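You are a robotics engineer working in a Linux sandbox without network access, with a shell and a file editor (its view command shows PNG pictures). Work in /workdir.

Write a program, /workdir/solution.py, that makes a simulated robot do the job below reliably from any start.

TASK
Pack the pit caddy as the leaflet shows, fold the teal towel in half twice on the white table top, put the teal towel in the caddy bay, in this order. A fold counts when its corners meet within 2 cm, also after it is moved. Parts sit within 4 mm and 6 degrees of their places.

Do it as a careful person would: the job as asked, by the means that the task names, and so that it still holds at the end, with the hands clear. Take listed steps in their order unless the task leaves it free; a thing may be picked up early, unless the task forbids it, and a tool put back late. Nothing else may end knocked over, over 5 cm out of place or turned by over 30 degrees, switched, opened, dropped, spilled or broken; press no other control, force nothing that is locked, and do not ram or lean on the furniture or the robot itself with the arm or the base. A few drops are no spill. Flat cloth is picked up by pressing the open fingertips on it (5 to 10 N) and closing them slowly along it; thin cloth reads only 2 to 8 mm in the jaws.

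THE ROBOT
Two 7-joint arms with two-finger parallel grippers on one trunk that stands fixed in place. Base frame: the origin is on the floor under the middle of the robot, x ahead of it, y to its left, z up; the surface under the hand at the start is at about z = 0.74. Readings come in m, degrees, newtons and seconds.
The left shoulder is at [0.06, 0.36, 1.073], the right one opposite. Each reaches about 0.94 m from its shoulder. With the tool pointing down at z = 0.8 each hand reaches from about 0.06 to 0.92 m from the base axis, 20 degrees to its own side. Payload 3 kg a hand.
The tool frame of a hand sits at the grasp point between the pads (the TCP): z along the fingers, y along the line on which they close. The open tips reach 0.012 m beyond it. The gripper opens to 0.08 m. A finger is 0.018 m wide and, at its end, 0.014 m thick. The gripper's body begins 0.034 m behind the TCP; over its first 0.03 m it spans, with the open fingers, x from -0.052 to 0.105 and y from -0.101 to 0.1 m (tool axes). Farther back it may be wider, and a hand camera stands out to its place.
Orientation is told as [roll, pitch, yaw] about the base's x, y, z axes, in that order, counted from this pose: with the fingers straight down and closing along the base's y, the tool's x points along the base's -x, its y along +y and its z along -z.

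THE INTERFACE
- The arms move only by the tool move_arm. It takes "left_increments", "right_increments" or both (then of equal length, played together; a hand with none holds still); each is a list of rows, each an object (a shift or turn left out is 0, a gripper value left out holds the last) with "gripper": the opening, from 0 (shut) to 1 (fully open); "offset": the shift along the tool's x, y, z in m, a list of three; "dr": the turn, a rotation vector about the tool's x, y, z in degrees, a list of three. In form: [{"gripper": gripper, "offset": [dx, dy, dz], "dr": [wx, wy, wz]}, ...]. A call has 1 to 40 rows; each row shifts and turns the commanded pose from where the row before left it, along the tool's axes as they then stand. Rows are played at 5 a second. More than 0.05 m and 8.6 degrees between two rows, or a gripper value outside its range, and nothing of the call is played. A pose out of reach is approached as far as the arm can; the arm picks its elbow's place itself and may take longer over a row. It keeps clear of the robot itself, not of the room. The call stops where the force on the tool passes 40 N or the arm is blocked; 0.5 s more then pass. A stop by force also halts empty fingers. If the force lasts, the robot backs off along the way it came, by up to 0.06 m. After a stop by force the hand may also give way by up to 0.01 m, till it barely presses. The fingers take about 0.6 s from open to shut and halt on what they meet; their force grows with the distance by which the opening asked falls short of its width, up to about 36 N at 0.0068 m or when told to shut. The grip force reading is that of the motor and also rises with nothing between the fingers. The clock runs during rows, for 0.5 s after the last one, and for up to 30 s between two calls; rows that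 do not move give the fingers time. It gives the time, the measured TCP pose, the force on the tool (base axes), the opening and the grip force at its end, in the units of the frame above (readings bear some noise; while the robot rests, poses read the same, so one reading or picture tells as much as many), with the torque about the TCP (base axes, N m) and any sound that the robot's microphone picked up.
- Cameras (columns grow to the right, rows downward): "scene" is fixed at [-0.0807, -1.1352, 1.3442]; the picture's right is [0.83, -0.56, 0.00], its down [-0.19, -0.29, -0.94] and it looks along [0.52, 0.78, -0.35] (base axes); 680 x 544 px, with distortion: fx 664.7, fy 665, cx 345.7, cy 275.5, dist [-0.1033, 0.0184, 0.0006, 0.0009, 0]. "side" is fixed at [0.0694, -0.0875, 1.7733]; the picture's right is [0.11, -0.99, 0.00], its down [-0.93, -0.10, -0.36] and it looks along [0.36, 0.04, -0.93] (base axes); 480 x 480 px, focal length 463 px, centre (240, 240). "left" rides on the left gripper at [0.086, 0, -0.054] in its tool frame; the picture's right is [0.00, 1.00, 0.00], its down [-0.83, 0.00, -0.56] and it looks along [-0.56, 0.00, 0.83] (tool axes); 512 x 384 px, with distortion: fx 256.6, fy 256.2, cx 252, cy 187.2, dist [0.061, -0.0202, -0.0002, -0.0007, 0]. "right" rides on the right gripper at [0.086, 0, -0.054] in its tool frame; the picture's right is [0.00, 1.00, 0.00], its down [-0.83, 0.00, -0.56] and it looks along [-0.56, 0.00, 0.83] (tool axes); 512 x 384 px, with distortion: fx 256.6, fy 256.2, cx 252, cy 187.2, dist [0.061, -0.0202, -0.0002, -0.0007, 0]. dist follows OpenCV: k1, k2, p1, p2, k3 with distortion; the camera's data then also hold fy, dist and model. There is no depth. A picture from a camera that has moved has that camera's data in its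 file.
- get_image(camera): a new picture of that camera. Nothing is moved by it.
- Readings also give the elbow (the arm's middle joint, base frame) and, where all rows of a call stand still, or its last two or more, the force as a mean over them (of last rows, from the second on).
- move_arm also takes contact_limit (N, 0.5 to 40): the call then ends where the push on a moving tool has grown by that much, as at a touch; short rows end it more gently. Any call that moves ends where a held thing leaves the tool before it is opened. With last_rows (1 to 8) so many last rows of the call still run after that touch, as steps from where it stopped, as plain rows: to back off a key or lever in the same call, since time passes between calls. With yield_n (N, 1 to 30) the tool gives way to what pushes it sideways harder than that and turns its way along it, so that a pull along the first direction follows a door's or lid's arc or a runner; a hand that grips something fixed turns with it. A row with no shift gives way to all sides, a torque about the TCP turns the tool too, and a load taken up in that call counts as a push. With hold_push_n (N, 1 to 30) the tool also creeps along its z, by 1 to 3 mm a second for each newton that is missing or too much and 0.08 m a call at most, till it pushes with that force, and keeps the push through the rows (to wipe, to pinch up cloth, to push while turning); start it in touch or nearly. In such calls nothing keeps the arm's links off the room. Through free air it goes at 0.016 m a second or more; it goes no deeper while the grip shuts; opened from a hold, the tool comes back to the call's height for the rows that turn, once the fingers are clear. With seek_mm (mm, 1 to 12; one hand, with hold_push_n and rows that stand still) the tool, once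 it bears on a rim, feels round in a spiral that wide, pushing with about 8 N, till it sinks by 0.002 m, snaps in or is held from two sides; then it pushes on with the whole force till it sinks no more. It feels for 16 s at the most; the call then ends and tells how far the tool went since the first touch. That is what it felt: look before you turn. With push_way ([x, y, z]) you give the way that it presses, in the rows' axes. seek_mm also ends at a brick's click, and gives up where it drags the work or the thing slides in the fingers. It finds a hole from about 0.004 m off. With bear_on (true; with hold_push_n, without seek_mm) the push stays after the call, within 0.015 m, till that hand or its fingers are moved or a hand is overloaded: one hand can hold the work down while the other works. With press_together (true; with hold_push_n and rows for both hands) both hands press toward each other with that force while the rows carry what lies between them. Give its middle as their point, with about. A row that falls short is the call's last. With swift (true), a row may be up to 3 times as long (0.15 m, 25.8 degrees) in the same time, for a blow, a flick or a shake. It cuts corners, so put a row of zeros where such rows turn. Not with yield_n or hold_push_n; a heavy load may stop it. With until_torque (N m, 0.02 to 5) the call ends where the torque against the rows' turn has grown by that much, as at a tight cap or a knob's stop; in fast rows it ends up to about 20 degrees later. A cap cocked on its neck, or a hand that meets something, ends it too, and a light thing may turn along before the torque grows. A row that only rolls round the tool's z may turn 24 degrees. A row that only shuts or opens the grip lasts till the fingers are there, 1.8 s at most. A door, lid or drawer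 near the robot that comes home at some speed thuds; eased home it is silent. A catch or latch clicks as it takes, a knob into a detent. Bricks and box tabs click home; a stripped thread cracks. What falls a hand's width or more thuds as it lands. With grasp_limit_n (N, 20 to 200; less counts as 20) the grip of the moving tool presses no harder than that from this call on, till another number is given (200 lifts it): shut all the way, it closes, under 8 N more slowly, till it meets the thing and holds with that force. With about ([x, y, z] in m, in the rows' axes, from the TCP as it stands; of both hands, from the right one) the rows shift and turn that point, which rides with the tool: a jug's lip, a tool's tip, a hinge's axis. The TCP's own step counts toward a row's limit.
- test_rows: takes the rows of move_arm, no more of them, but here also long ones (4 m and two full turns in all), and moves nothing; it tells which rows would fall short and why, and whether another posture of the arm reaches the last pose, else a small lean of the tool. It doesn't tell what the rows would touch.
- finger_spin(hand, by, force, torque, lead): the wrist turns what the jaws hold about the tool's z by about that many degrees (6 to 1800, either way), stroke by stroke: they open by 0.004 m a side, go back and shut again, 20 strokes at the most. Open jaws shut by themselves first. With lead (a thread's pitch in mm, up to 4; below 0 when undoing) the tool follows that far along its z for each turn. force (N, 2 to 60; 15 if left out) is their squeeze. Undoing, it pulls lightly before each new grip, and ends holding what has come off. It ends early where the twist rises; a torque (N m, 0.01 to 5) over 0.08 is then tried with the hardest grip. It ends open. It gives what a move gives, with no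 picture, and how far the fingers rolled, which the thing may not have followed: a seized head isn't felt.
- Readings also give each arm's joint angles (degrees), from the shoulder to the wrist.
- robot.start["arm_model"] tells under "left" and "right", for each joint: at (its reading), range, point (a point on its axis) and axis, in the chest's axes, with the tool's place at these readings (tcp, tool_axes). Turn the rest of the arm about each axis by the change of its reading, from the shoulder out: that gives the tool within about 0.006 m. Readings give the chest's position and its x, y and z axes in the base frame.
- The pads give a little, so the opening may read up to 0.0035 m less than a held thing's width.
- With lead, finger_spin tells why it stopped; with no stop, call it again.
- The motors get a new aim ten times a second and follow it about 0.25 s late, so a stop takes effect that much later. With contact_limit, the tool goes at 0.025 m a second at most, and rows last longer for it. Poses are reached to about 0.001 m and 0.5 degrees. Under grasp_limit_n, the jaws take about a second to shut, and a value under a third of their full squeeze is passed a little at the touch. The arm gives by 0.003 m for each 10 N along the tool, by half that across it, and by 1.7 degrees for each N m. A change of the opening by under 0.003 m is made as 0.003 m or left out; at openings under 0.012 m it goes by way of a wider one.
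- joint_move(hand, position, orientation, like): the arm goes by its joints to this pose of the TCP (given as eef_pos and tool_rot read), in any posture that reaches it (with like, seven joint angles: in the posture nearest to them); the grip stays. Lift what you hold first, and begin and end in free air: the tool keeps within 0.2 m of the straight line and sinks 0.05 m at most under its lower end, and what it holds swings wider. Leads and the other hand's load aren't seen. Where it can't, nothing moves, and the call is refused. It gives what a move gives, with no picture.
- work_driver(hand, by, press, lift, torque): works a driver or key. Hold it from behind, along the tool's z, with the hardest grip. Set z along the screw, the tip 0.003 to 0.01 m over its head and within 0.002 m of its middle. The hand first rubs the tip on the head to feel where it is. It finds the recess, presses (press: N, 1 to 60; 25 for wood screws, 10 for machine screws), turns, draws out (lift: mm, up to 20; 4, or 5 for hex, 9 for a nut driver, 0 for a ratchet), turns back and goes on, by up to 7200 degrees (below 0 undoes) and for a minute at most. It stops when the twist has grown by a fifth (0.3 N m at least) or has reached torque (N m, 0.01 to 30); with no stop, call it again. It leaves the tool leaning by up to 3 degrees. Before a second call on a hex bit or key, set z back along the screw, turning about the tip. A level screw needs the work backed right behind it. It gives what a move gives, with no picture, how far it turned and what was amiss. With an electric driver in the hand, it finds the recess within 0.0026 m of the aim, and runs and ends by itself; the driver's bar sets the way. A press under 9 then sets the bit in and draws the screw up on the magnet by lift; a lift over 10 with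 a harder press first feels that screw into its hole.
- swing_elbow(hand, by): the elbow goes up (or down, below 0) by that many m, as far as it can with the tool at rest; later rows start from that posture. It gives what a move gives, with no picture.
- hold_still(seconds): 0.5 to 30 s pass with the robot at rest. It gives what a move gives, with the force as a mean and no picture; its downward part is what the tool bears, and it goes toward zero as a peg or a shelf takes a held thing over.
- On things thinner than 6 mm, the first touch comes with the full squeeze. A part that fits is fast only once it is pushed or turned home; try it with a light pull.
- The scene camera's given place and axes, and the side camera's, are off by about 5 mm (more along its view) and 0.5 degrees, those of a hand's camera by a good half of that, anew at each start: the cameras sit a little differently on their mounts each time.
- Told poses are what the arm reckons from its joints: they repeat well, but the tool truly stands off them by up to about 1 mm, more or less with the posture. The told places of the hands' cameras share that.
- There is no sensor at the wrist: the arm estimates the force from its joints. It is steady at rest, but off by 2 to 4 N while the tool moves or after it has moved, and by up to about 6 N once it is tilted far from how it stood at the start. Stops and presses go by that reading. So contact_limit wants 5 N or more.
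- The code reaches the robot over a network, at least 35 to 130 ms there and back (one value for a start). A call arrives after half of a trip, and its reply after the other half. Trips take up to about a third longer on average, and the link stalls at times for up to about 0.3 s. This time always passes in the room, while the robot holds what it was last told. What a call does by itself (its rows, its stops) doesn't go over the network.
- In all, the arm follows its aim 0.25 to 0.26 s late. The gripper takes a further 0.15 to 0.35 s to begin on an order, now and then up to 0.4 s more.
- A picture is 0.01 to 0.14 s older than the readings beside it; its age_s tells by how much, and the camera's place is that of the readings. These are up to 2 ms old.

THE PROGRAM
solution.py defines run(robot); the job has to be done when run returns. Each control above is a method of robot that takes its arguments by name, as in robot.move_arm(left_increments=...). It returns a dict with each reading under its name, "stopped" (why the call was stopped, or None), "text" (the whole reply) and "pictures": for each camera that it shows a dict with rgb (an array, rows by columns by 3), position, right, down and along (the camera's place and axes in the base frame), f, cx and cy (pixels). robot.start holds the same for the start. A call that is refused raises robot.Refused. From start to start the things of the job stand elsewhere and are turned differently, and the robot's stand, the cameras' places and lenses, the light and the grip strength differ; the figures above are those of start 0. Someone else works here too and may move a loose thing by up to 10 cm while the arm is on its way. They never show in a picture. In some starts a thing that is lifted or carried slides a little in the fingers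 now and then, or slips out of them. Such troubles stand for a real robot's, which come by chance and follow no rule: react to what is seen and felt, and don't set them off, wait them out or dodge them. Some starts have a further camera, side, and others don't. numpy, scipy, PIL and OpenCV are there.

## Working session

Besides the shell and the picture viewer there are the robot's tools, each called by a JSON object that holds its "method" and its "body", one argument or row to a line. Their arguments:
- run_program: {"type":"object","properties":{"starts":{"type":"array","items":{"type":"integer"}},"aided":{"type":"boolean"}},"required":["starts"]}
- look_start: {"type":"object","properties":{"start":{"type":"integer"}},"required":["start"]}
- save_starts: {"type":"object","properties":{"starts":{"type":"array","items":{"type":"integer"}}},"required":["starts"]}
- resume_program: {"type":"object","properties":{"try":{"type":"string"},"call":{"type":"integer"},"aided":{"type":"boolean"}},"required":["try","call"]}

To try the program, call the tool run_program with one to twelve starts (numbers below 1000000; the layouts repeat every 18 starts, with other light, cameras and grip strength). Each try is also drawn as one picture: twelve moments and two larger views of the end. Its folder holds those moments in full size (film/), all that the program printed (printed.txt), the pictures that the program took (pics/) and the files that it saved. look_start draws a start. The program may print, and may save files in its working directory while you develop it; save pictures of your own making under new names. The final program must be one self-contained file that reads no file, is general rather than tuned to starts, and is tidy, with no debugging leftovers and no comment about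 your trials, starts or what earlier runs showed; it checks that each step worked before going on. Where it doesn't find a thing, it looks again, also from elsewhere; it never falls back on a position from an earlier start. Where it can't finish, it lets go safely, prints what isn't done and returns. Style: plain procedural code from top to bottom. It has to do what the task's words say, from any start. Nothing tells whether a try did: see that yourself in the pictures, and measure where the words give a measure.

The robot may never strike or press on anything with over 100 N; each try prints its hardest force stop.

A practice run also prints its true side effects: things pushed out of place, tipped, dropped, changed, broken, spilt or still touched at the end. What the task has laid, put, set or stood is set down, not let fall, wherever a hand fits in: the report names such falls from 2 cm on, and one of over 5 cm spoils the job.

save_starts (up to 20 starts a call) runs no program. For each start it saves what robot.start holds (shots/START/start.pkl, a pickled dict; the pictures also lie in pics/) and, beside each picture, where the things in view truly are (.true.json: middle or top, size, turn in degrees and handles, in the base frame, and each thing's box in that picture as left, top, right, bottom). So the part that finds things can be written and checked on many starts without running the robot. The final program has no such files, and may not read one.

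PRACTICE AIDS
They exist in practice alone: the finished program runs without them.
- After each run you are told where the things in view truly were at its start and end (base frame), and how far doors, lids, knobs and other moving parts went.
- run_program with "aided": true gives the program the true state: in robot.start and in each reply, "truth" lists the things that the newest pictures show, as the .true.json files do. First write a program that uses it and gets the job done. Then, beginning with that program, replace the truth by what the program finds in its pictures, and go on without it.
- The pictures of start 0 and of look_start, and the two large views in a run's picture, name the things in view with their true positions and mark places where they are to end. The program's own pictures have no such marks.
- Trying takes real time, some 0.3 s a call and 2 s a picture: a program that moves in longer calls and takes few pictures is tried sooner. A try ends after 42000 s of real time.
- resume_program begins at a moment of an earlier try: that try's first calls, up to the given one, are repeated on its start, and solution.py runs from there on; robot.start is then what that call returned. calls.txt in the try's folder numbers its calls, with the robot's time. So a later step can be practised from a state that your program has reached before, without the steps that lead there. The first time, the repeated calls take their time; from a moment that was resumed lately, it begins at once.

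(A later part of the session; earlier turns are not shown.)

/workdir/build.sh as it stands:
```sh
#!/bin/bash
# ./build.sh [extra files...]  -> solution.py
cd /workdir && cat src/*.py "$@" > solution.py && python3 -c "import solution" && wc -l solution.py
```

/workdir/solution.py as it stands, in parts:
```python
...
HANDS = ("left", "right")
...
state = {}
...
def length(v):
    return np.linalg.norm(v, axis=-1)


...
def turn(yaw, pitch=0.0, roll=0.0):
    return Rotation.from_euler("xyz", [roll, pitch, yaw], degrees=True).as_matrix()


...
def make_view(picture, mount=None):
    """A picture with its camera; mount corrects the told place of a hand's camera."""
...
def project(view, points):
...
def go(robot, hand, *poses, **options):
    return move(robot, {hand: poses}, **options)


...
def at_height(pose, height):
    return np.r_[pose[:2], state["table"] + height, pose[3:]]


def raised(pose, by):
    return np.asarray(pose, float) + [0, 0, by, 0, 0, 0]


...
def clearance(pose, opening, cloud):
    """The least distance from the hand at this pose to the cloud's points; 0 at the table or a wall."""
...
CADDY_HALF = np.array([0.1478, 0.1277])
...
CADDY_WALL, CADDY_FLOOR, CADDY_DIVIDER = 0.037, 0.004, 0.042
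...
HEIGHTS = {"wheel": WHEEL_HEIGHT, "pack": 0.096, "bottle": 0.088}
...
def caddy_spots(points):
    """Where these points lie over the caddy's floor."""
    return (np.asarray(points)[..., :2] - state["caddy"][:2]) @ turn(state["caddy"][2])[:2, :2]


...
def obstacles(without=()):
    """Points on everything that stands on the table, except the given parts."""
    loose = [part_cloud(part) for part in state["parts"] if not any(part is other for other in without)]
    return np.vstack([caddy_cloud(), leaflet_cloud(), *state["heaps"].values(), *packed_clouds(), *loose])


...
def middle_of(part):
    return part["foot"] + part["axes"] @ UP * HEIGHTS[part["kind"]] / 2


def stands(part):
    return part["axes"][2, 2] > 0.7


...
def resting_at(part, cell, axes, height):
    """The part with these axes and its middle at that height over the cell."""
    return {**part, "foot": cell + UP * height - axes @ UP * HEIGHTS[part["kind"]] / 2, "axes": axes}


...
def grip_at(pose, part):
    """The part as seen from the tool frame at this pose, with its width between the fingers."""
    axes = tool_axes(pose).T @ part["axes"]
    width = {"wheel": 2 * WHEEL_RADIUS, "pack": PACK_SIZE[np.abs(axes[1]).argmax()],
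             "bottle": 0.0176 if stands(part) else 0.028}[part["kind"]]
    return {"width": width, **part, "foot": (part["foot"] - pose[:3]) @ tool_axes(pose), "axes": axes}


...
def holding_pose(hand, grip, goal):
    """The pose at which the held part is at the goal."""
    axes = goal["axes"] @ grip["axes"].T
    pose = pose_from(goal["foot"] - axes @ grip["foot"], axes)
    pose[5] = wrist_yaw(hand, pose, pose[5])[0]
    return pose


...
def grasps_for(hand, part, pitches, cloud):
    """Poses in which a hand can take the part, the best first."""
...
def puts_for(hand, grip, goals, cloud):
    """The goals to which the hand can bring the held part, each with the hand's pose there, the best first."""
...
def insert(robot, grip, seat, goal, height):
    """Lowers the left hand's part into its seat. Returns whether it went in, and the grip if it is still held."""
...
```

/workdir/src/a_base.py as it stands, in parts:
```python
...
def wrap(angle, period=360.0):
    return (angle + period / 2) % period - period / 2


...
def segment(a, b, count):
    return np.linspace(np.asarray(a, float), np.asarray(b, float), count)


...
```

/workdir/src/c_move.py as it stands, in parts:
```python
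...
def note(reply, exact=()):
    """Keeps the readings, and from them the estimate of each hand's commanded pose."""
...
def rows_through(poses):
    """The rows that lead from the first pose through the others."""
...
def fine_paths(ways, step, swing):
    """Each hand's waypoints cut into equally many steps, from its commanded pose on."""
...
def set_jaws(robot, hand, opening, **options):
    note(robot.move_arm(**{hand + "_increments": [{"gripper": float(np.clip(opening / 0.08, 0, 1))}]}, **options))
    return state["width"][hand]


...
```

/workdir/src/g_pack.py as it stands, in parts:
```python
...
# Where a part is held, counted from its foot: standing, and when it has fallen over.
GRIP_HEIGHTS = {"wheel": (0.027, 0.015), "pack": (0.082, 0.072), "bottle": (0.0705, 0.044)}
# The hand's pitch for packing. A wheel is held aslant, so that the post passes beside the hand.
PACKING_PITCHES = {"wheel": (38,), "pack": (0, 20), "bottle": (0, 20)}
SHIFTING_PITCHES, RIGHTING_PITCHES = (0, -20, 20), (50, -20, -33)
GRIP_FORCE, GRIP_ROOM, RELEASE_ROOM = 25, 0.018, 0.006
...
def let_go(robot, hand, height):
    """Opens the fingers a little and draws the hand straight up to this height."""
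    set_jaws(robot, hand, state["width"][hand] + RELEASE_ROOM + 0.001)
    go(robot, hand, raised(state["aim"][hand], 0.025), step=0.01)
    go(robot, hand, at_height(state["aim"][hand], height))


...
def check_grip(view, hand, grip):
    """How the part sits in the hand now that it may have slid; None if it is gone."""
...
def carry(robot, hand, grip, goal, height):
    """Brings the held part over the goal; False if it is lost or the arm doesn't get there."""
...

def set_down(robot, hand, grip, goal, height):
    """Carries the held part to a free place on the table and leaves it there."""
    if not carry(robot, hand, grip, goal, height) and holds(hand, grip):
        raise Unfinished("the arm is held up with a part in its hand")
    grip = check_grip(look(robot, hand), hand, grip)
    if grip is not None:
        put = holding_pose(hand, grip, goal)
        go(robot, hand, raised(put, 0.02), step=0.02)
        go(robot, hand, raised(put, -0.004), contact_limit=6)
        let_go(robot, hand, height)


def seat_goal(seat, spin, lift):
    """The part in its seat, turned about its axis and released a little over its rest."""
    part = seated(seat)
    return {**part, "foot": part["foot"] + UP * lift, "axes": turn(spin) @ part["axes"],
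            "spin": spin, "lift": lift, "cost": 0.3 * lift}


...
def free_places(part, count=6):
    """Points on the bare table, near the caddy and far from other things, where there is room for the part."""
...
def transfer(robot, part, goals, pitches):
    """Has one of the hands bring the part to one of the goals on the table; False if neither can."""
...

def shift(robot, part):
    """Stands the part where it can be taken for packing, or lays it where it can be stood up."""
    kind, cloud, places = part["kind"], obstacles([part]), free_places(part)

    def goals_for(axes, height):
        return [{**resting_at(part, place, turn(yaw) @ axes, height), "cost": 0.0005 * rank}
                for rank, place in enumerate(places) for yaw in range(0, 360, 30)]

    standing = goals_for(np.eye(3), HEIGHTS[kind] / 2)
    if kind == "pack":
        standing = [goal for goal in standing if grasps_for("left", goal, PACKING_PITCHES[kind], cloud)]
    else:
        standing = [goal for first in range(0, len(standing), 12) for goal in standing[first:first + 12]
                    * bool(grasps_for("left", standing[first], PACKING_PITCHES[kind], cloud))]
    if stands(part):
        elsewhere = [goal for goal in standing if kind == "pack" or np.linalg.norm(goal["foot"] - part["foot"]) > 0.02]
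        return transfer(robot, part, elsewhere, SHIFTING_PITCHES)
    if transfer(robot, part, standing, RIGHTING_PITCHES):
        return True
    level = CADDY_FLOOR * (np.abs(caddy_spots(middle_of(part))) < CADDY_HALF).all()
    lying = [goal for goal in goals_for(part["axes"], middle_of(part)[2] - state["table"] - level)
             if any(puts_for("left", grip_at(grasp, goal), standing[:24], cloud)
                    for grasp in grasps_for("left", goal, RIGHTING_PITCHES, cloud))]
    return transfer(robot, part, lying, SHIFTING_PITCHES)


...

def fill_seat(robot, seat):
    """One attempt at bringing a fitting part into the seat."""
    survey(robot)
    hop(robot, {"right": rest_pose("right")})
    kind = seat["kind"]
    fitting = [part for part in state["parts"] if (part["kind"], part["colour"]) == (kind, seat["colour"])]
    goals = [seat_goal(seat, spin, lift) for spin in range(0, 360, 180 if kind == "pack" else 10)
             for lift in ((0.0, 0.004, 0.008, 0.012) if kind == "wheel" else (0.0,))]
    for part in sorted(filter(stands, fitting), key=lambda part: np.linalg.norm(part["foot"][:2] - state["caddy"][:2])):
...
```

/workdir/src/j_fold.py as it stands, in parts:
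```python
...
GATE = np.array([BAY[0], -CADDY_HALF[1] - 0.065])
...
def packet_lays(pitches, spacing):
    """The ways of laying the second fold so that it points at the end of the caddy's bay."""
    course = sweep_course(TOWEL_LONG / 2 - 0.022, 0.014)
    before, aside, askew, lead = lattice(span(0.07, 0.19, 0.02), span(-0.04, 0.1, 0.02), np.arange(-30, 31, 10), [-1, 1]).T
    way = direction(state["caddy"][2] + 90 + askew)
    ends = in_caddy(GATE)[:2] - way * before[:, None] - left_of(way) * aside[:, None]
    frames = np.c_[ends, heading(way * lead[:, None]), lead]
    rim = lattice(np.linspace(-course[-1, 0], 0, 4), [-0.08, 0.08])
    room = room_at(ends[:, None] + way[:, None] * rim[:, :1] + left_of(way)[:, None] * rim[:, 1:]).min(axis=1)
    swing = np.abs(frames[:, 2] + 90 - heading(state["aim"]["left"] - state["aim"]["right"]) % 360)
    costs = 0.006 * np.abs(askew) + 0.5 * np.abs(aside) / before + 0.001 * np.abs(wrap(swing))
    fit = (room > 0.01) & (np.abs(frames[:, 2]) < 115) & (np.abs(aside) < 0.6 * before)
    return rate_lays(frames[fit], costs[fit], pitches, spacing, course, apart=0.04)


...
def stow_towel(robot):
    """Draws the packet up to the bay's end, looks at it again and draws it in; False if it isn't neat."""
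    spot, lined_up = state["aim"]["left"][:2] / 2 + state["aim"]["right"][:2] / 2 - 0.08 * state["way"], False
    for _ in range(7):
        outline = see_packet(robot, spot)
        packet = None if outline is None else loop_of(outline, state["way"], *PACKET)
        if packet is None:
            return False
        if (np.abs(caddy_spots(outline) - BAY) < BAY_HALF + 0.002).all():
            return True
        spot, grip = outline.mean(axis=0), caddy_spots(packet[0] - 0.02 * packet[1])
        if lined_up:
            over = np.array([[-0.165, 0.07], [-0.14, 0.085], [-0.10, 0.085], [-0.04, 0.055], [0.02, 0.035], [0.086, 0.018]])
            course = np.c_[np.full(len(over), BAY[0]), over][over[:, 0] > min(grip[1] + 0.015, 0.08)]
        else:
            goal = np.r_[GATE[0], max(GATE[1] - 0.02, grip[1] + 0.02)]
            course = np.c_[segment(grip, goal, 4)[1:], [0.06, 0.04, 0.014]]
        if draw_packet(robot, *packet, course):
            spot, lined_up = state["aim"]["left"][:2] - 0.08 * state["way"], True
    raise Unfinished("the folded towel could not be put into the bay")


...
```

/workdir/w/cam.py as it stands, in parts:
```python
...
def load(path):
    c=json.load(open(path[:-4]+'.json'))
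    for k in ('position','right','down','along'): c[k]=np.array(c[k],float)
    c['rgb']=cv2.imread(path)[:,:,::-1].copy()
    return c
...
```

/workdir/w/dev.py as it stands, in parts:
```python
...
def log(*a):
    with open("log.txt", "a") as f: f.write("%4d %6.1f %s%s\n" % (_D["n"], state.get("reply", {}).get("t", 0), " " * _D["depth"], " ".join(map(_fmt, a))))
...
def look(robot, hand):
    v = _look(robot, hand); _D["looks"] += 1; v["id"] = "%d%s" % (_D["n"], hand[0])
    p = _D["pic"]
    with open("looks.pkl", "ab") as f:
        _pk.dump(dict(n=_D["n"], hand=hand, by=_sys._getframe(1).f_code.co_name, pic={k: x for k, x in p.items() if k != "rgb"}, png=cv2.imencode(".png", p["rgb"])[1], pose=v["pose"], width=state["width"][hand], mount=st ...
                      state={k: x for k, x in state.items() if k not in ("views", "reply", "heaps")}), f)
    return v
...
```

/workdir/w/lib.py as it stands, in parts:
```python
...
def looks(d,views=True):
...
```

```bash
cd /workdir && python3 - <<'EOF'
p='src/j_fold.py'; s=open(p).read()
s=s.replace('''            goal = np.r_[GATE[0], max(GATE[1] - 0.02, grip[1] + 0.02)]
            course = np.c_[segment(grip, goal, 4)[1:], [0.06, 0.04, 0.014]]''','''            goal = np.r_[GATE[0], max(GATE[1] - 0.02, grip[1] + 0.05)]
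            course = np.c_[grip + np.outer([0.25, 0.7, 1], goal - grip), [0.09, 0.05, 0.014]]''')
s=s.replace("costs = 0.006 * np.abs(askew) + 0.5 * np.abs(aside) / before + 0.001 * np.abs(wrap(swing))","costs = 0.006 * np.abs(askew) + 0.5 * np.abs(aside) / before + 0.001 * np.abs(wrap(swing)) + 3 * np.abs(before - 0.12)")
open(p,'w').write(s)
EOF
cut -c1-250 runs/009_start3/log.txt | grep -v "set_jaws\|likeness" | tail -60 | head -45
```

```text
 372  469.8   plan_transfer -> [[0.4875 0.1357 0.822  0.     0.     1.079 ], <blue pack [488.4 136.4 740. ] z[0. 0.] y0 s0.65>, 0.215] 
 372  469.8   > pick_up  left <blue pack [487.5 135.7 740. ] z[0. 0.] y1 s0.65> [0.4875 0.1357 0.822  0.     0.     1.079 ] 0.215
 374  473.6    nothing_moved -> True 
 377  475.5    move None [] [l, [0.4877 0.1352 0.8218], [0.  0.7 1. ], 0.0651]
 381  482.1   pick_up -> <blue pack [-0.6 -0.3 82. ] z[-0.  -0.3] y180 s0.65> 
 381  482.1   > set_down  left <blue pack [-0.6 -0.3 82. ] z[-0.  -0.3] y180 s0.65> <blue pack [488.4 136.4 740. ] z[0. 0.] y0 s0.65> 0.215
 383  483.2    check_grip view383l left <blue pack [-0.6 -0.3 82. ] z[-0.  -0.3] y180 s0.65> -> <blue pack [-0.9 -0.3 82.8] z[-0.  -0.3] y180 s0.65> 
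 385  485.2    STOP stopped in row 1 (left hand): touch [] [l, [0.4879 0.1365 0.8219], [-0.7  0.   1.2], 0.0471]
 388  491.1   set_down -> None 
 388  491.1  shift -> True 
 388  491.1 fill_seat -> None cpu2.9
 388  491.1 > fill_seat  seat(dark wheel 0.079)
 390  493.4   refit_caddy [view390l] [0.4584 0.4794 0.171 ] -> [[0.4587 0.479  0.159 ], 1] 
 390  493.4  survey  -> None 1 [<dark wheel [359.9  71.6 769. ] z[15.8 55.1] y74 s0.94>, <blue pack [647.4 334.5 740. ] z[0. 0.] y166 s0.76>, <blue pack [487.4 135.7 740. ] z[0. 0.] y1 s0.66>, <purple bottle [583.  222.8 740. ] z[0. 0.] y0 s0.71>, <g
 391  495.8  > shift  <dark wheel [359.9  71.6 769. ] z[15.8 55.1] y74 s0.94>
 393  497.0    in_reach -> True 
 393  497.0   plan_transfer -> None 
 395  499.5    in_reach -> True 
 396  499.5    in_reach -> True 
 396  499.5   plan_transfer -> None 
 396  499.5  shift -> False cpu1.1
 396  499.5  > shift  <blue pack [487.4 135.7 740. ] z[0. 0.] y1 s0.66>
 398  502.0    in_reach -> True 
 399  502.0    in_reach -> True 
 399  502.0   plan_transfer -> [[0.4874 0.1357 0.822  0.     0.     0.9408], <blue pack [488.7 135.9 740. ] z[0. 0.] y0 s0.66>, 0.215] 
 399  502.0   > pick_up  left <blue pack [487.4 135.7 740. ] z[0. 0.] y1 s0.66> [0.4874 0.1357 0.822  0.     0.     0.9408] 0.215
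 401  505.7    nothing_moved -> True 
 404  507.6    move None [] [l, [0.4884 0.1356 0.8216], [-0.4  1.   0.5], 0.0651]
 408  514.2   pick_up -> <blue pack [ 0.7 -0.1 81.6] z[-0.2 -0.4] y180 s0.66> 
 408  514.2   > set_down  left <blue pack [ 0.7 -0.1 81.6] z[-0.2 -0.4] y180 s0.66> <blue pack [488.7 135.9 740. ] z[0. 0.] y0 s0.66> 0.215
 410  515.3    check_grip view410l left <blue pack [ 0.7 -0.1 81.6] z[-0.2 -0.4] y180 s0.66> -> <blue pack [ 0.3 -0.1 83.5] z[-1.6 -0.4] y180 s0.66> 
 412  517.3    STOP stopped in row 1 (left hand): touch [] [l, [0.4869 0.1361 0.8218], [-0.4  0.7 -0.6], 0.0471]
 415  522.7   set_down -> None 
 415  522.7  shift -> True 
 415  522.7 fill_seat -> None cpu3.3
 415  522.7 > fill_seat  seat(dark wheel 0.079)
 417  525.0   refit_caddy [view417l] [0.4587 0.479  0.159 ] -> [[0.4587 0.4791 0.1896], 0.9968] 
 417  525.0  survey  -> None 1 [<dark wheel [359.8  72.  769. ] z[16.5 54.9] y73 s0.91>, <blue pack [647.4 334.7 740. ] z[0. 0.] y166 s0.75>, <blue pack [488.  135.6 740. ] z[0. 0.] y1 s0.64>, <purple bottle [583.  223.1 740. ] z[0. 0.] y0 s0.71>, <g
 418  528.0  > shift  <dark wheel [359.8  72.  769. ] z[16.5 54.9] y73 s0.91>
 420  529.2    in_reach -> True 
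 420  529.2   plan_transfer -> None 
 422  531.8    in_reach -> True 
 423  531.8    in_reach -> True 
 423  531.8   plan_transfer -> None 
 423  531.8  shift -> False cpu1.2
```

```bash
cd /workdir && ./build.sh w/dev.py; cut -c1-250 runs/009_start3/log.txt | grep -n "STOP\|check_grip.*None\|insert ->\|> fill_seat" | head -40; cat > w/t9.py <<'EOF'
import sys; sys.path.insert(0,'/workdir')
import pickle, numpy as np
import solution as S
from solution import *
S.log=lambda *a: None
st=pickle.load(open('runs/009_start3/state.pkl','rb')); state.update(st); print(st.keys())
state.setdefault('heaps',{})
part=[p for p in state['parts'] if p['kind']=='wheel'][0]
cloud=obstacles([part])
for hand in HANDS:
  for pitches in ((50,),(-20,),(-33,),(40,),(30,),(-45,),(0,),(20,)):
    gs=grasps_for(hand,part,pitches,cloud); print(hand,pitches,[g.round(3)[[2,4,5]] for g in gs])
    for g in gs:
        goals=[{**resting_at(part,np.array([.45,.05,.74]),turn(yaw)@ax,.0125),'cost':0} for yaw in range(0,360,30) for ax in (np.eye(3),turn(0,180))]
        grip=grip_at(g,part)
        ps=[(holding_pose(hand,grip,goal)) for goal in goals]
        print('    ',[(p[2:5].round(3), round(clearance(p,.064,cloud),3)) for p in ps if abs(p[3])<5 and abs(p[4])<80][:2], len(puts_for(hand,grip,goals,cloud)))
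EOF
python3 w/t9.py
```

```text
2162 solution.py
7:   7    7.4 > fill_seat  seat(dark wheel 0.004)
27:  27   29.5   STOP stopped in row 1 (left hand): touch [] [l, [0.5532 0.5678 0.8775], [-1.6  0.8 -2.4], 0.0573]
29:  28   35.5  insert -> [True, <dark wheel [-16.8  -0.4  21. ] z[35.4  0.1] y180 s0.99>] 
34:  32   39.5 > fill_seat  seat(dark wheel 0.029)
48:  46   56.1   STOP stopped in row 3 (left hand): the held thing left the tool [] [l, [0.3413 0.0354 0.9   ], [-0.2  0.6 -0.5], 0.0306]
51:  46   57.3  insert -> [False, None] 
53:  46   57.3 > fill_seat  seat(dark wheel 0.029)
69:  61   74.1   STOP stopped in row 6 (left hand): the held thing left the tool [heard: thud] [l, [0.4018 0.1916 0.8998], [-0.1  0.   0.8], 0.0369]
70:  61   75.7  insert -> [False, None] 
72:  61   75.7 > fill_seat  seat(dark wheel 0.029)
90:  80   98.5    STOP stopped in row 1 (left hand): touch [] [l, [ 0.4889 -0.0109  0.7664], [0.2 0.9 0.3], 0.0567]
95:  83  104.7 > fill_seat  seat(dark wheel 0.029)
114: 103  129.4   STOP stopped in row 1 (left hand): touch [] [l, [0.5523 0.5681 0.8778], [-0.3 -1.1 -0.2], 0.057]
117: 105  135.7  insert -> [True, <dark wheel [-16.9  -0.6  21.4] z[35.   0.2] y-179 s0.96>] 
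123: 110  141.2 > fill_seat  seat(dark wheel 0.054)
140: 129  165.8    STOP stopped in row 1 (left hand): touch [] [l, [ 0.4912 -0.0126  0.7744], [-0.5 -0.1 -0.3], 0.0558]
145: 132  171.3 > fill_seat  seat(dark wheel 0.054)
157: 146  188.6   STOP stopped in row 3 (left hand): the held thing left the tool [] [l, [ 0.4907 -0.0126  0.8985], [ 0.6 -0.7 -0.2], 0.0036]
160: 146  190.0  insert -> [False, None] 
162: 146  190.0 > fill_seat  seat(dark wheel 0.054)
180: 166  212.6   STOP stopped in row 2 (left hand): touch [] [l, [0.5523 0.5684 0.821 ], [-0.5 -0.1  0.8], 0.0564]
182: 167  217.2  insert -> [True, <dark wheel [-16.7  -0.8  21. ] z[35.3  0.4] y-167 s0.97>] 
188: 172  221.5 > fill_seat  seat(dark wheel 0.079)
211: 196  252.8    STOP stopped in row 1 (left hand): touch [] [l, [ 0.4893 -0.0127  0.8106], [ 0.1 -0.1  0.9], 0.0171]
216: 199  258.2 > fill_seat  seat(dark wheel 0.079)
239: 223  287.5    STOP stopped in row 1 (left hand): touch [] [l, [0.4877 0.1362 0.8234], [ 0.   0.9 -2.3], 0.0471]
244: 226  293.5 > fill_seat  seat(dark wheel 0.079)
267: 250  322.5    STOP stopped in row 1 (left hand): touch [] [l, [0.4891 0.1356 0.8219], [ 0.7  0.6 -1. ], 0.0471]
272: 253  328.5 > fill_seat  seat(dark wheel 0.079)
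295: 277  357.2    STOP stopped in row 1 (left hand): touch [] [l, [0.4885 0.136  0.8213], [ 0.2 -0.6 -1. ], 0.0471]
300: 280  362.7 > fill_seat  seat(dark wheel 0.079)
323: 304  389.8    STOP stopped in row 1 (left hand): touch [] [l, [0.4881 0.1353 0.8226], [ 0.4  1.3 -2.6], 0.0471]
328: 307  395.2 > fill_seat  seat(dark wheel 0.079)
351: 331  421.8    STOP stopped in row 1 (left hand): touch [] [l, [0.4884 0.1367 0.8215], [ 0.3  1.  -2.5], 0.0471]
356: 334  427.7 > fill_seat  seat(dark wheel 0.079)
379: 358  453.7    STOP stopped in row 1 (left hand): touch [] [l, [0.488  0.1365 0.8214], [ 0.2  0.6 -1.1], 0.0471]
384: 361  459.4 > fill_seat  seat(dark wheel 0.079)
407: 385  485.2    STOP stopped in row 1 (left hand): touch [] [l, [0.4879 0.1365 0.8219], [-0.7  0.   1.2], 0.0471]
412: 388  491.1 > fill_seat  seat(dark wheel 0.079)
435: 412  517.3    STOP stopped in row 1 (left hand): touch [] [l, [0.4869 0.1361 0.8218], [-0.4  0.7 -0.6], 0.0471]
dict_keys(['aim', 'pose', 'width', 'mount', 'table', 'seats', 'parts', 'heaps', 'caddy', 'walls', 'leaflet'])
left (50,) [array([   0.769,   50.   , -106.7  ])]
     [(array([  0.75,   0.  , -40.  ]), 0.0), (array([  0.75,  -0.  , -40.  ]), 0.0)] 0
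left (-20,) []
left (-33,) []
left (40,) [array([   0.769,   40.   , -106.7  ])]
     [(array([  0.75,  -0.  , -50.  ]), 0.0), (array([  0.75,  -0.  , -50.  ]), 0.0)] 0
left (30,) [array([   0.769,   30.   , -106.7  ])]
     [(array([  0.75,  -0.  , -60.  ]), 0.0), (array([  0.75,  -0.  , -60.  ]), 0.0)] 0
left (-45,) []
left (0,) [array([   0.769,    0.   , -106.7  ])]
     [] 0
left (20,) [array([   0.769,   20.   , -106.7  ])]
     [(array([  0.75,  -0.  , -70.  ]), 0.0), (array([  0.75,  -0.  , -70.  ]), 0.0)] 0
right (50,) []
right (-20,) [array([  0.769, -20.   ,  73.3  ])]
     [(array([ 0.75,  0.  , 70.  ]), 0.0), (array([ 0.75,  0.  , 70.  ]), 0.0)] 0
right (-33,) [array([  0.769, -33.   ,  73.3  ])]
     [(array([ 0.75,  0.  , 57.  ]), 0.0), (array([ 0.75,  0.  , 57.  ]), 0.0)] 0
right (40,) []
right (30,) []
right (-45,) []
right (0,) [array([ 0.769,  0.   , 73.3  ])]
     [] 0
right (20,) []/workdir/w/t9.py:16: UserWarning: Gimbal lock detected. Setting third angle to zero since it is not possible to uniquely determine all angles.
  ps=[(holding_pose(hand,grip,goal)) for goal in goals]
/workdir/solution.py:1013: UserWarning: Gimbal lock detected. Setting third angle to zero since it is not possible to uniquely determine all angles.
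  pose = holding_pose(hand, grip, goal)
```

```bash
cd /workdir && cat > w/t9.py <<'EOF'
import pickle, numpy as np, cv2
f=open('runs/009_start3/looks.pkl','rb'); Ls=[]
while True:
    try: Ls.append(pickle.load(f))
    except EOFError: break
ims=[]
for L in Ls:
    if L['n'] in range(30,150) and L['by'] in('pick_up','look_from'):
        t=[x for x in (L['truth'] or []) if 'wheel' in x['name']]
        print(L['n'],L['by'],[ {k:v for k,v in x.items() if k not in('name','box','size')} for x in t][:4] if L['by']=='look_from' else '')
        if L['by']=='pick_up':
            im=cv2.imdecode(L['png'],1)[:,:,::-1][100:340,130:380].copy(); cv2.putText(im,str(L['n']),(5,20),0,.6,(0,255,255),1); ims.append(im)
print(len(ims)); ims=ims[1::3][:6]; cv2.imwrite('w/a.png',np.hstack(ims))
EOF
python3 w/t9.py | cut -c1-420; head -c 600 runs/009_start3/printed.txt
```

```text
34 look_from [{'centre': [0.324, 0.259, 0.752], 'yaw': 71.0, 'tilt': 0, 'foot_top_z': [0.74, 0.765]}, {'centre': [0.341, 0.036, 0.752], 'yaw': -105.0, 'tilt': 0, 'foot_top_z': [0.74, 0.765]}, {'centre': [0.495, 0.265, 0.752], 'yaw': -89.0, 'tilt': 0, 'foot_top_z': [0.74, 0.765]}, {'centre': [0.553, 0.568, 0.756], 'yaw': -2.0, 'tilt': 0, 'foot_top_z': [0.744, 0.769]}]
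39 pick_up 
41 pick_up 
44 pick_up 
48 look_from [{'centre': [0.324, 0.259, 0.752], 'yaw': 71.0, 'tilt': 0, 'foot_top_z': [0.74, 0.765]}, {'centre': [0.344, 0.047, 0.752], 'yaw': -109.0, 'tilt': 0, 'foot_top_z': [0.74, 0.765]}, {'centre': [0.495, 0.265, 0.752], 'yaw': -89.0, 'tilt': 0, 'foot_top_z': [0.74, 0.765]}, {'centre': [0.553, 0.568, 0.756], 'yaw': -2.0, 'tilt': 0, 'foot_top_z': [0.744, 0.769]}]
53 pick_up 
55 pick_up 
58 pick_up 
63 look_from [{'centre': [0.324, 0.259, 0.752], 'yaw': 71.0, 'tilt': 0, 'foot_top_z': [0.74, 0.765]}, {'centre': [0.363, 0.085, 0.769], 'yaw': -17.0, 'tilt': 90, 'foot_top_z': [0.735, 0.803]}, {'centre': [0.495, 0.265, 0.752], 'yaw': -89.0, 'tilt': 0, 'foot_top_z': [0.74, 0.765]}, {'centre': [0.553, 0.568, 0.756], 'yaw': -2.0, 'tilt': 0, 'foot_top_z': [0.744, 0.769]}]
69 pick_up 
71 pick_up 
74 pick_up 
85 look_from [{'centre': [0.324, 0.259, 0.752], 'yaw': 71.0, 'tilt': 0, 'foot_top_z': [0.74, 0.765]}, {'centre': [0.363, 0.085, 0.769], 'yaw': -17.0, 'tilt': 90, 'foot_top_z': [0.735, 0.803]}, {'centre': [0.488, -0.011, 0.752], 'yaw': -119.0, 'tilt': 0, 'foot_top_z': [0.74, 0.765]}, {'centre': [0.553, 0.568, 0.756], 'yaw': -2.0, 'tilt': 0, 'foot_top_z': [0.744, 0.769]}]
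90 pick_up 
92 pick_up 
95 pick_up 
112 look_from [{'centre': [0.324, 0.259, 0.752], 'yaw': 71.0, 'tilt': 0, 'foot_top_z': [0.74, 0.765]}, {'centre': [0.363, 0.085, 0.769], 'yaw': -17.0, 'tilt': 90, 'foot_top_z': [0.735, 0.803]}, {'centre': [0.553, 0.568, 0.781], 'yaw': -118.0, 'tilt': 0, 'foot_top_z': [0.769, 0.794]}, {'centre': [0.553, 0.568, 0.756], 'yaw': -2.0, 'tilt': 0, 'foot_top_z': [0.744, 0.769]}]
118 pick_up 
120 pick_up 
123 pick_up 
134 look_from [{'centre': [0.49, -0.012, 0.752], 'yaw': 67.0, 'tilt': 0, 'foot_top_z': [0.74, 0.765]}, {'centre': [0.363, 0.085, 0.769], 'yaw': -17.0, 'tilt': 90, 'foot_top_z': [0.735, 0.803]}, {'centre': [0.553, 0.568, 0.781], 'yaw': -118.0, 'tilt': 0, 'foot_top_z': [0.769, 0.794]}, {'centre': [0.553, 0.568, 0.756], 'yaw': -2.0, 'tilt': 0, 'foot_top_z': [0.744, 0.769]}]
139 pick_up 
141 pick_up 
144 pick_up 
148 look_from [{'centre': [0.493, -0.016, 0.752], 'yaw': 64.0, 'tilt': 0, 'foot_top_z': [0.74, 0.765]}, {'centre': [0.363, 0.085, 0.769], 'yaw': -17.0, 'tilt': 90, 'foot_top_z': [0.735, 0.803]}, {'centre': [0.553, 0.568, 0.781], 'yaw': -118.0, 'tilt': 0, 'foot_top_z': [0.769, 0.794]}, {'centre': [0.553, 0.568, 0.756], 'yaw': -2.0, 'tilt': 0, 'foot_top_z': [0.744, 0.769]}]
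18
Not done: a dark wheel could not be packed
calls 443 looks 96 filled 3
```

View /workdir/w/a.png

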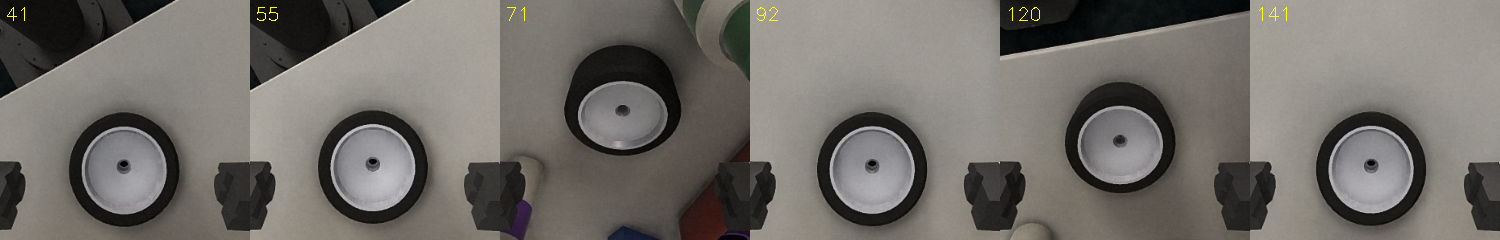

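```bash
cd /workdir && cat > w/t9.py <<'EOF'
import sys; sys.path.insert(0,'/workdir')
import pickle, numpy as np, cv2, glob
import solution as S
ims=[]
for fn in sorted(glob.glob('runs/00[5-9]_*/looks.pkl')):
    f=open(fn,'rb')
    while True:
        try: L=pickle.load(f)
        except EOFError: break
        for x in (L.get('truth') or []):
            if 'wheel' in x['name'] and x.get('tilt',0)>60:
                v=S.make_view({**L['pic'],'rgb':cv2.imdecode(L['png'],1)})
                d=np.linalg.norm(v['at']-x['centre']); u=S.project(v,x['centre']).astype(int)
                if d<.3 and 60<u[0]<450 and 60<u[1]<324:
                    r=int(min(60,max(30,12/d)))
                    ims.append((x['tilt']>150,d,fn[5:15]+' %d t%d'%(L['n'],x['tilt']),cv2.resize(v['raw'][u[1]-r:u[1]+r,u[0]-r:u[0]+r,::-1],(240,240))))
a=sorted([i for i in ims if i[0]],key=lambda i:i[1])[:3]+sorted([i for i in ims if not i[0]],key=lambda i:i[1])[:3]
out=[]
for _,d,t,im in a: im=im.copy(); cv2.putText(im,t,(3,15),0,.5,(0,255,255),1); out.append(im)
print(len(ims),sum(i[0] for i in ims)); cv2.imwrite('w/a.png',np.hstack(out))
EOF
python3 w/t9.py
```

```text
22 18
```

View /workdir/w/a.png

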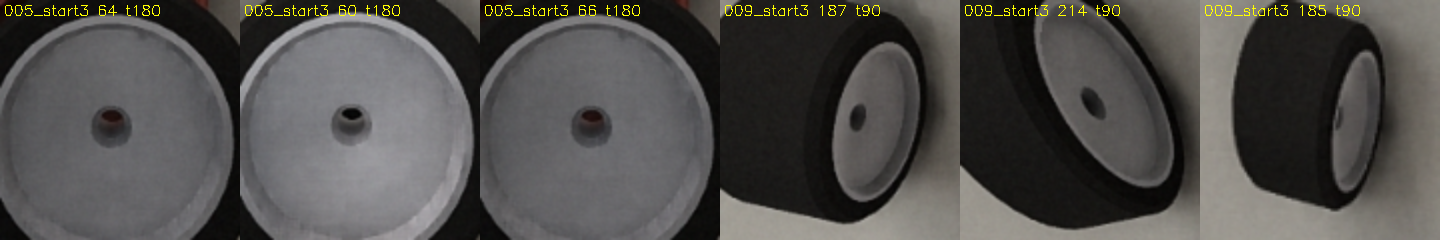

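```bash
cd /workdir && python3 - <<'EOF'
p='src/g_pack.py'; s=open(p).read()
old=s[s.index("def shift(robot, part):"):s.index("def fill_seat")]
new='''def shift(robot, part, least):
    """Stands the part where it can be taken for packing, or lays it where it can be stood up.

    A standing part goes at least so far. A wheel is laid flat by setting it on its rim, nearly level.
    """
    kind, cloud, places = part["kind"], obstacles([part]), free_places(part)

    def goals_for(axes, height):
        return [{**resting_at(part, place, turn(yaw) @ axes, height), "cost": 0.0005 * rank}
                for rank, place in enumerate(places) for yaw in range(0, 360, 30)]

    standing = goals_for(np.eye(3), HEIGHTS[kind] / 2)
    if kind == "pack":
        standing = [goal for goal in standing if grasps_for("left", goal, PACKING_PITCHES[kind], cloud)]
    else:
        standing = [goal for first in range(0, len(standing), 12) for goal in standing[first:first + 12]
                    * bool(grasps_for("left", standing[first], PACKING_PITCHES[kind], cloud))]
    if stands(part):
        return transfer(robot, part, [goal for goal in standing if length(goal["foot"] - part["foot"]) >= least],
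                        SHIFTING_PITCHES)
    if kind == "wheel":
        standing = goals_for(turn(0, 25), 0.024) + goals_for(turn(0, 155), 0.024)
    if transfer(robot, part, standing, RIGHTING_PITCHES):
        return True
    level = CADDY_FLOOR * (np.abs(caddy_spots(middle_of(part))) < CADDY_HALF).all()
    lying = [goal for goal in goals_for(part["axes"], middle_of(part)[2] - state["table"] - level)
             if any(puts_for("left", grip_at(grasp, goal), standing[:24], cloud)
                    for grasp in grasps_for("left", goal, RIGHTING_PITCHES, cloud))]
    return transfer(robot, part, lying, SHIFTING_PITCHES)


def make_room(robot, parts):
    """Shifts one of these parts, which can't be packed from where they are, or else a part next to one."""
    def distance(other):
        return min(length(other["foot"] - part["foot"]) for part in parts)

    for part in sorted(state["parts"], key=distance):
        least = 0.06 if distance(part) else 0.02 * (part["kind"] != "pack")
        if distance(part) < 0.17 and shift(robot, part, least):
            return


'''
s=s.replace(old,new)
old=s[s.index("def set_down("):s.index("def seat_goal")]
new='''def set_down(robot, hand, grip, goal, height):
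    """Carries the held part to a free place on the table, or as far as the arm gets, and leaves it there."""
    arrived = carry(robot, hand, grip, goal, height)
    grip = check_grip(look(robot, hand), hand, grip)
    if grip is not None:
        put = holding_pose(hand, grip, goal)
        if arrived:
            go(robot, hand, raised(put, 0.02), step=0.02)
        go(robot, hand, at_height(state["aim"][hand], put[2] - state["table"] - 0.004), contact_limit=6)
        let_go(robot, hand, height)


'''
s=s.replace(old,new)
s=s.replace('GRIP_HEIGHTS = {"wheel": (0.027, 0.015),','GRIP_HEIGHTS = {"wheel": (0.027, 0.0125),')
s=s.replace("SHIFTING_PITCHES, RIGHTING_PITCHES = (0, -20, 20), (50, -20, -33)","SHIFTING_PITCHES, RIGHTING_PITCHES = (0, -20, 20), (42, 55, -20, -33)")
open(p,'w').write(s)
EOF
./build.sh w/dev.py; cat > w/t9.py <<'EOF'
import sys; sys.path.insert(0,'/workdir')
import pickle, numpy as np, warnings; warnings.simplefilter('ignore')
import solution as S
from solution import *
S.log=lambda *a: None
st=pickle.load(open('runs/009_start3/state.pkl','rb')); state.update(st); state['parts']=[]
cloud=obstacles()
for kind,ways in (('wheel',[(turn(0,90),.029)]),('bottle',[(turn(0,90),.014)]),('pack',[(turn(0,90),.0125),(turn(0,0,90),.0235)])):
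  for ax,h in ways:
    blank={'kind':kind,'colour':'x'}
    gl=[(turn(0,25),.024),(turn(0,155),.024)] if kind=='wheel' else [(np.eye(3),HEIGHTS[kind]/2)]
    goals=[{**resting_at(blank,np.array([.49,.1,.74]),turn(yaw)@a,hh),'cost':0} for yaw in range(0,360,30) for a,hh in gl]
    for yaw in range(0,360,45):
        part=resting_at(blank,np.array([.45,.15,.74]),turn(yaw)@ax,h)
        out=[]
        for hand in HANDS:
            for g in grasps_for(hand,part,RIGHTING_PITCHES,cloud):
                ps=puts_for(hand,grip_at(g,part),goals,cloud)
                out.append('%s%d>%s'%(hand[0],g[4],'%.0f'%ps[0][1][4] if ps else '-'))
        print(kind,h,yaw,out)
EOF
python3 w/t9.py
```

```text
2168 solution.py
wheel 0.029 0 ['l42>-23', 'l-20>45', 'l55>-10', 'l-20>45', 'l-33>32', 'r-20>45', 'r-33>32', 'r-20>45', 'r42>-23', 'r42>-23', 'r55>-10', 'r-33>32', 'r55>-10']
wheel 0.029 45 ['l-20>45', 'l-20>45', 'l-33>32', 'l-33>32', 'l42>-23', 'l42>-23', 'l55>-10', 'l55>-10', 'r-20>45', 'r-33>32', 'r-20>45', 'r-33>32']
wheel 0.029 90 ['l-20>45', 'l-33>32', 'l42>-23', 'l55>-10', 'r-20>45', 'r-33>32', 'r42>-23']
wheel 0.029 135 ['l42>-23', 'l-20>45', 'l55>-10', 'r-20>45', 'r-33>32', 'r42>-23', 'r-20>45', 'r-33>32', 'r55>-10', 'r42>-23', 'r55>-10']
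wheel 0.029 180 ['l42>-23', 'l-20>45', 'l55>-10', 'l-20>45', 'l-33>32', 'r-20>45', 'r-33>32', 'r-20>45', 'r42>-23', 'r42>-23', 'r55>-10', 'r-33>32', 'r55>-10']
wheel 0.029 225 ['l-20>45', 'l-20>45', 'l-33>32', 'l-33>32', 'l42>-23', 'l42>-23', 'l55>-10', 'l55>-10', 'r-20>45', 'r-33>32', 'r-20>45', 'r-33>32']
wheel 0.029 270 ['l-20>45', 'l-33>32', 'l42>-23', 'l55>-10', 'r-20>45', 'r-33>32', 'r42>-23']
wheel 0.029 315 ['l42>-23', 'l-20>45', 'l55>-10', 'r-20>45', 'r-33>32', 'r42>-23', 'r-20>45', 'r-33>32', 'r55>-10', 'r42>-23', 'r55>-10']
bottle 0.014 0 ['l42>-', 'l-20>-', 'l55>-35', 'l-20>70', 'r-20>-', 'r-20>70', 'r42>-', 'r42>-', 'r55>-', 'r55>-35']
bottle 0.014 45 ['l-20>70', 'l-20>-', 'l42>-', 'l42>-', 'l55>-', 'l55>-35', 'r-20>-', 'r-20>70']
bottle 0.014 90 ['l-20>70', 'l42>-', 'l55>-', 'r-20>-', 'r42>-']
bottle 0.014 135 ['l42>-', 'l-20>70', 'l55>-', 'r-20>-', 'r42>-', 'r-20>70', 'r55>-35', 'r42>-', 'r55>-']
bottle 0.014 180 ['l42>-', 'l-20>70', 'l55>-', 'l-20>-', 'r-20>70', 'r-20>-', 'r42>-', 'r42>-', 'r55>-35', 'r55>-']
bottle 0.014 225 ['l-20>-', 'l-20>70', 'l42>-', 'l42>-', 'l55>-35', 'l55>-', 'r-20>70', 'r-20>-']
bottle 0.014 270 ['l-20>-', 'l42>-', 'l55>-35', 'r-20>70', 'r42>-']
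bottle 0.014 315 ['l42>-', 'l-20>-', 'l55>-35', 'r-20>70', 'r42>-', 'r-20>-', 'r55>-', 'r42>-', 'r55>-35']
pack 0.0125 0 ['l-20>-', 'l42>-48', 'l55>-35', 'l-20>70', 'r-20>-', 'r-20>70', 'r42>-', 'r42>-48', 'r55>-']
pack 0.0125 45 ['l-20>-', 'l-20>70', 'l42>-48', 'l42>-', 'l55>-35', 'l55>-', 'r-20>-', 'r-20>70', 'r42>-']
pack 0.0125 90 ['l-20>70', 'l42>-', 'l55>-', 'r-20>-']
pack 0.0125 135 ['l42>-', 'l55>-', 'l-20>70', 'r-20>-', 'r42>-48', 'r-20>70', 'r55>-35', 'r42>-', 'r55>-']
pack 0.0125 180 ['l42>-', 'l-20>70', 'l55>-', 'l-20>-', 'r-20>70', 'r-20>-', 'r42>-', 'r42>-48', 'r55>-35', 'r55>-']
pack 0.0125 225 ['l-20>-', 'l-20>70', 'l42>-48', 'l42>-', 'l55>-35', 'l55>-', 'r-20>70', 'r-20>-', 'r42>-']
pack 0.0125 270 ['l-20>-', 'l42>-48', 'l55>-35', 'r-20>70', 'r42>-', 'r55>-']
pack 0.0125 315 ['l42>-48', 'l-20>-', 'l55>-35', 'r-20>70', 'r42>-', 'r-20>-', 'r55>-', 'r42>-48', 'r55>-35']
pack 0.0235 0 ['l-20>-', 'l42>-48', 'l55>-35', 'r-20>70', 'r42>-', 'r55>-']
pack 0.0235 45 ['l42>-48', 'l-20>-', 'l55>-35', 'r-20>70', 'r42>-', 'r-20>-', 'r55>-', 'r42>-48', 'r55>-35']
pack 0.0235 90 ['l-20>-', 'l42>-48', 'l55>-35', 'l-20>70', 'r-20>-', 'r-20>70', 'r42>-', 'r42>-48', 'r55>-']
pack 0.0235 135 ['l-20>-', 'l-20>70', 'l42>-48', 'l42>-', 'l55>-35', 'l55>-', 'r-20>-', 'r-20>70', 'r42>-']
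pack 0.0235 180 ['l-20>70', 'l42>-', 'l55>-', 'r-20>-']
pack 0.0235 225 ['l42>-', 'l55>-', 'l-20>70', 'r-20>-', 'r42>-48', 'r-20>70', 'r55>-35', 'r42>-', 'r55>-']
pack 0.0235 270 ['l42>-', 'l-20>70', 'l55>-', 'l-20>-', 'r-20>70', 'r-20>-', 'r42>-', 'r42>-48', 'r55>-35', 'r55>-']
pack 0.0235 315 ['l-20>-', 'l-20>70', 'l42>-48', 'l42>-', 'l55>-35', 'l55>-', 'r-20>70', 'r-20>-', 'r42>-']
```

```bash
cd /workdir && cat > w/e2.py <<'EOF'

# ---- stress test: let parts fall during the carry, skip the towel
_rng = None; _drop = None
_ins = insert
def insert(robot, grip, seat, goal, height):
    global _rng, _drop
    if _rng is None:
        _rng = np.random.default_rng(int(abs(robot.start["pictures"]["left"]["rgb"].astype(int).sum())))
        _drop = {int(_rng.integers(0, 4)), int(_rng.integers(4, 6)), *map(int, _rng.choice([6, 7, 8, 9], 1, replace=False))}
    k = [s is seat for s in state["seats"]].index(True)
    if k in _drop:
        _drop.discard(k)
        a = at_height(state["aim"]["left"], height); b = at_height(holding_pose("left", grip, goal), height)
        path = fine_paths({"left": [a + (b - a) * _rng.uniform(0.1, 0.55)]}, 0.03, 7.5)["left"]
        rows = rows_through(path); rows[max(len(rows) - 3, 0)]["gripper"] = 1.0
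        note(robot.move_arm(left_increments=rows), exact=["left"]); log("DROP", seat, state["aim"]["left"])
        set_jaws(robot, "left", 0)
    return _ins(robot, grip, seat, goal, height)
def pack_towel(robot): pass
EOF
./build.sh w/dev.py w/e2.py
```

```text
2187 solution.py
```

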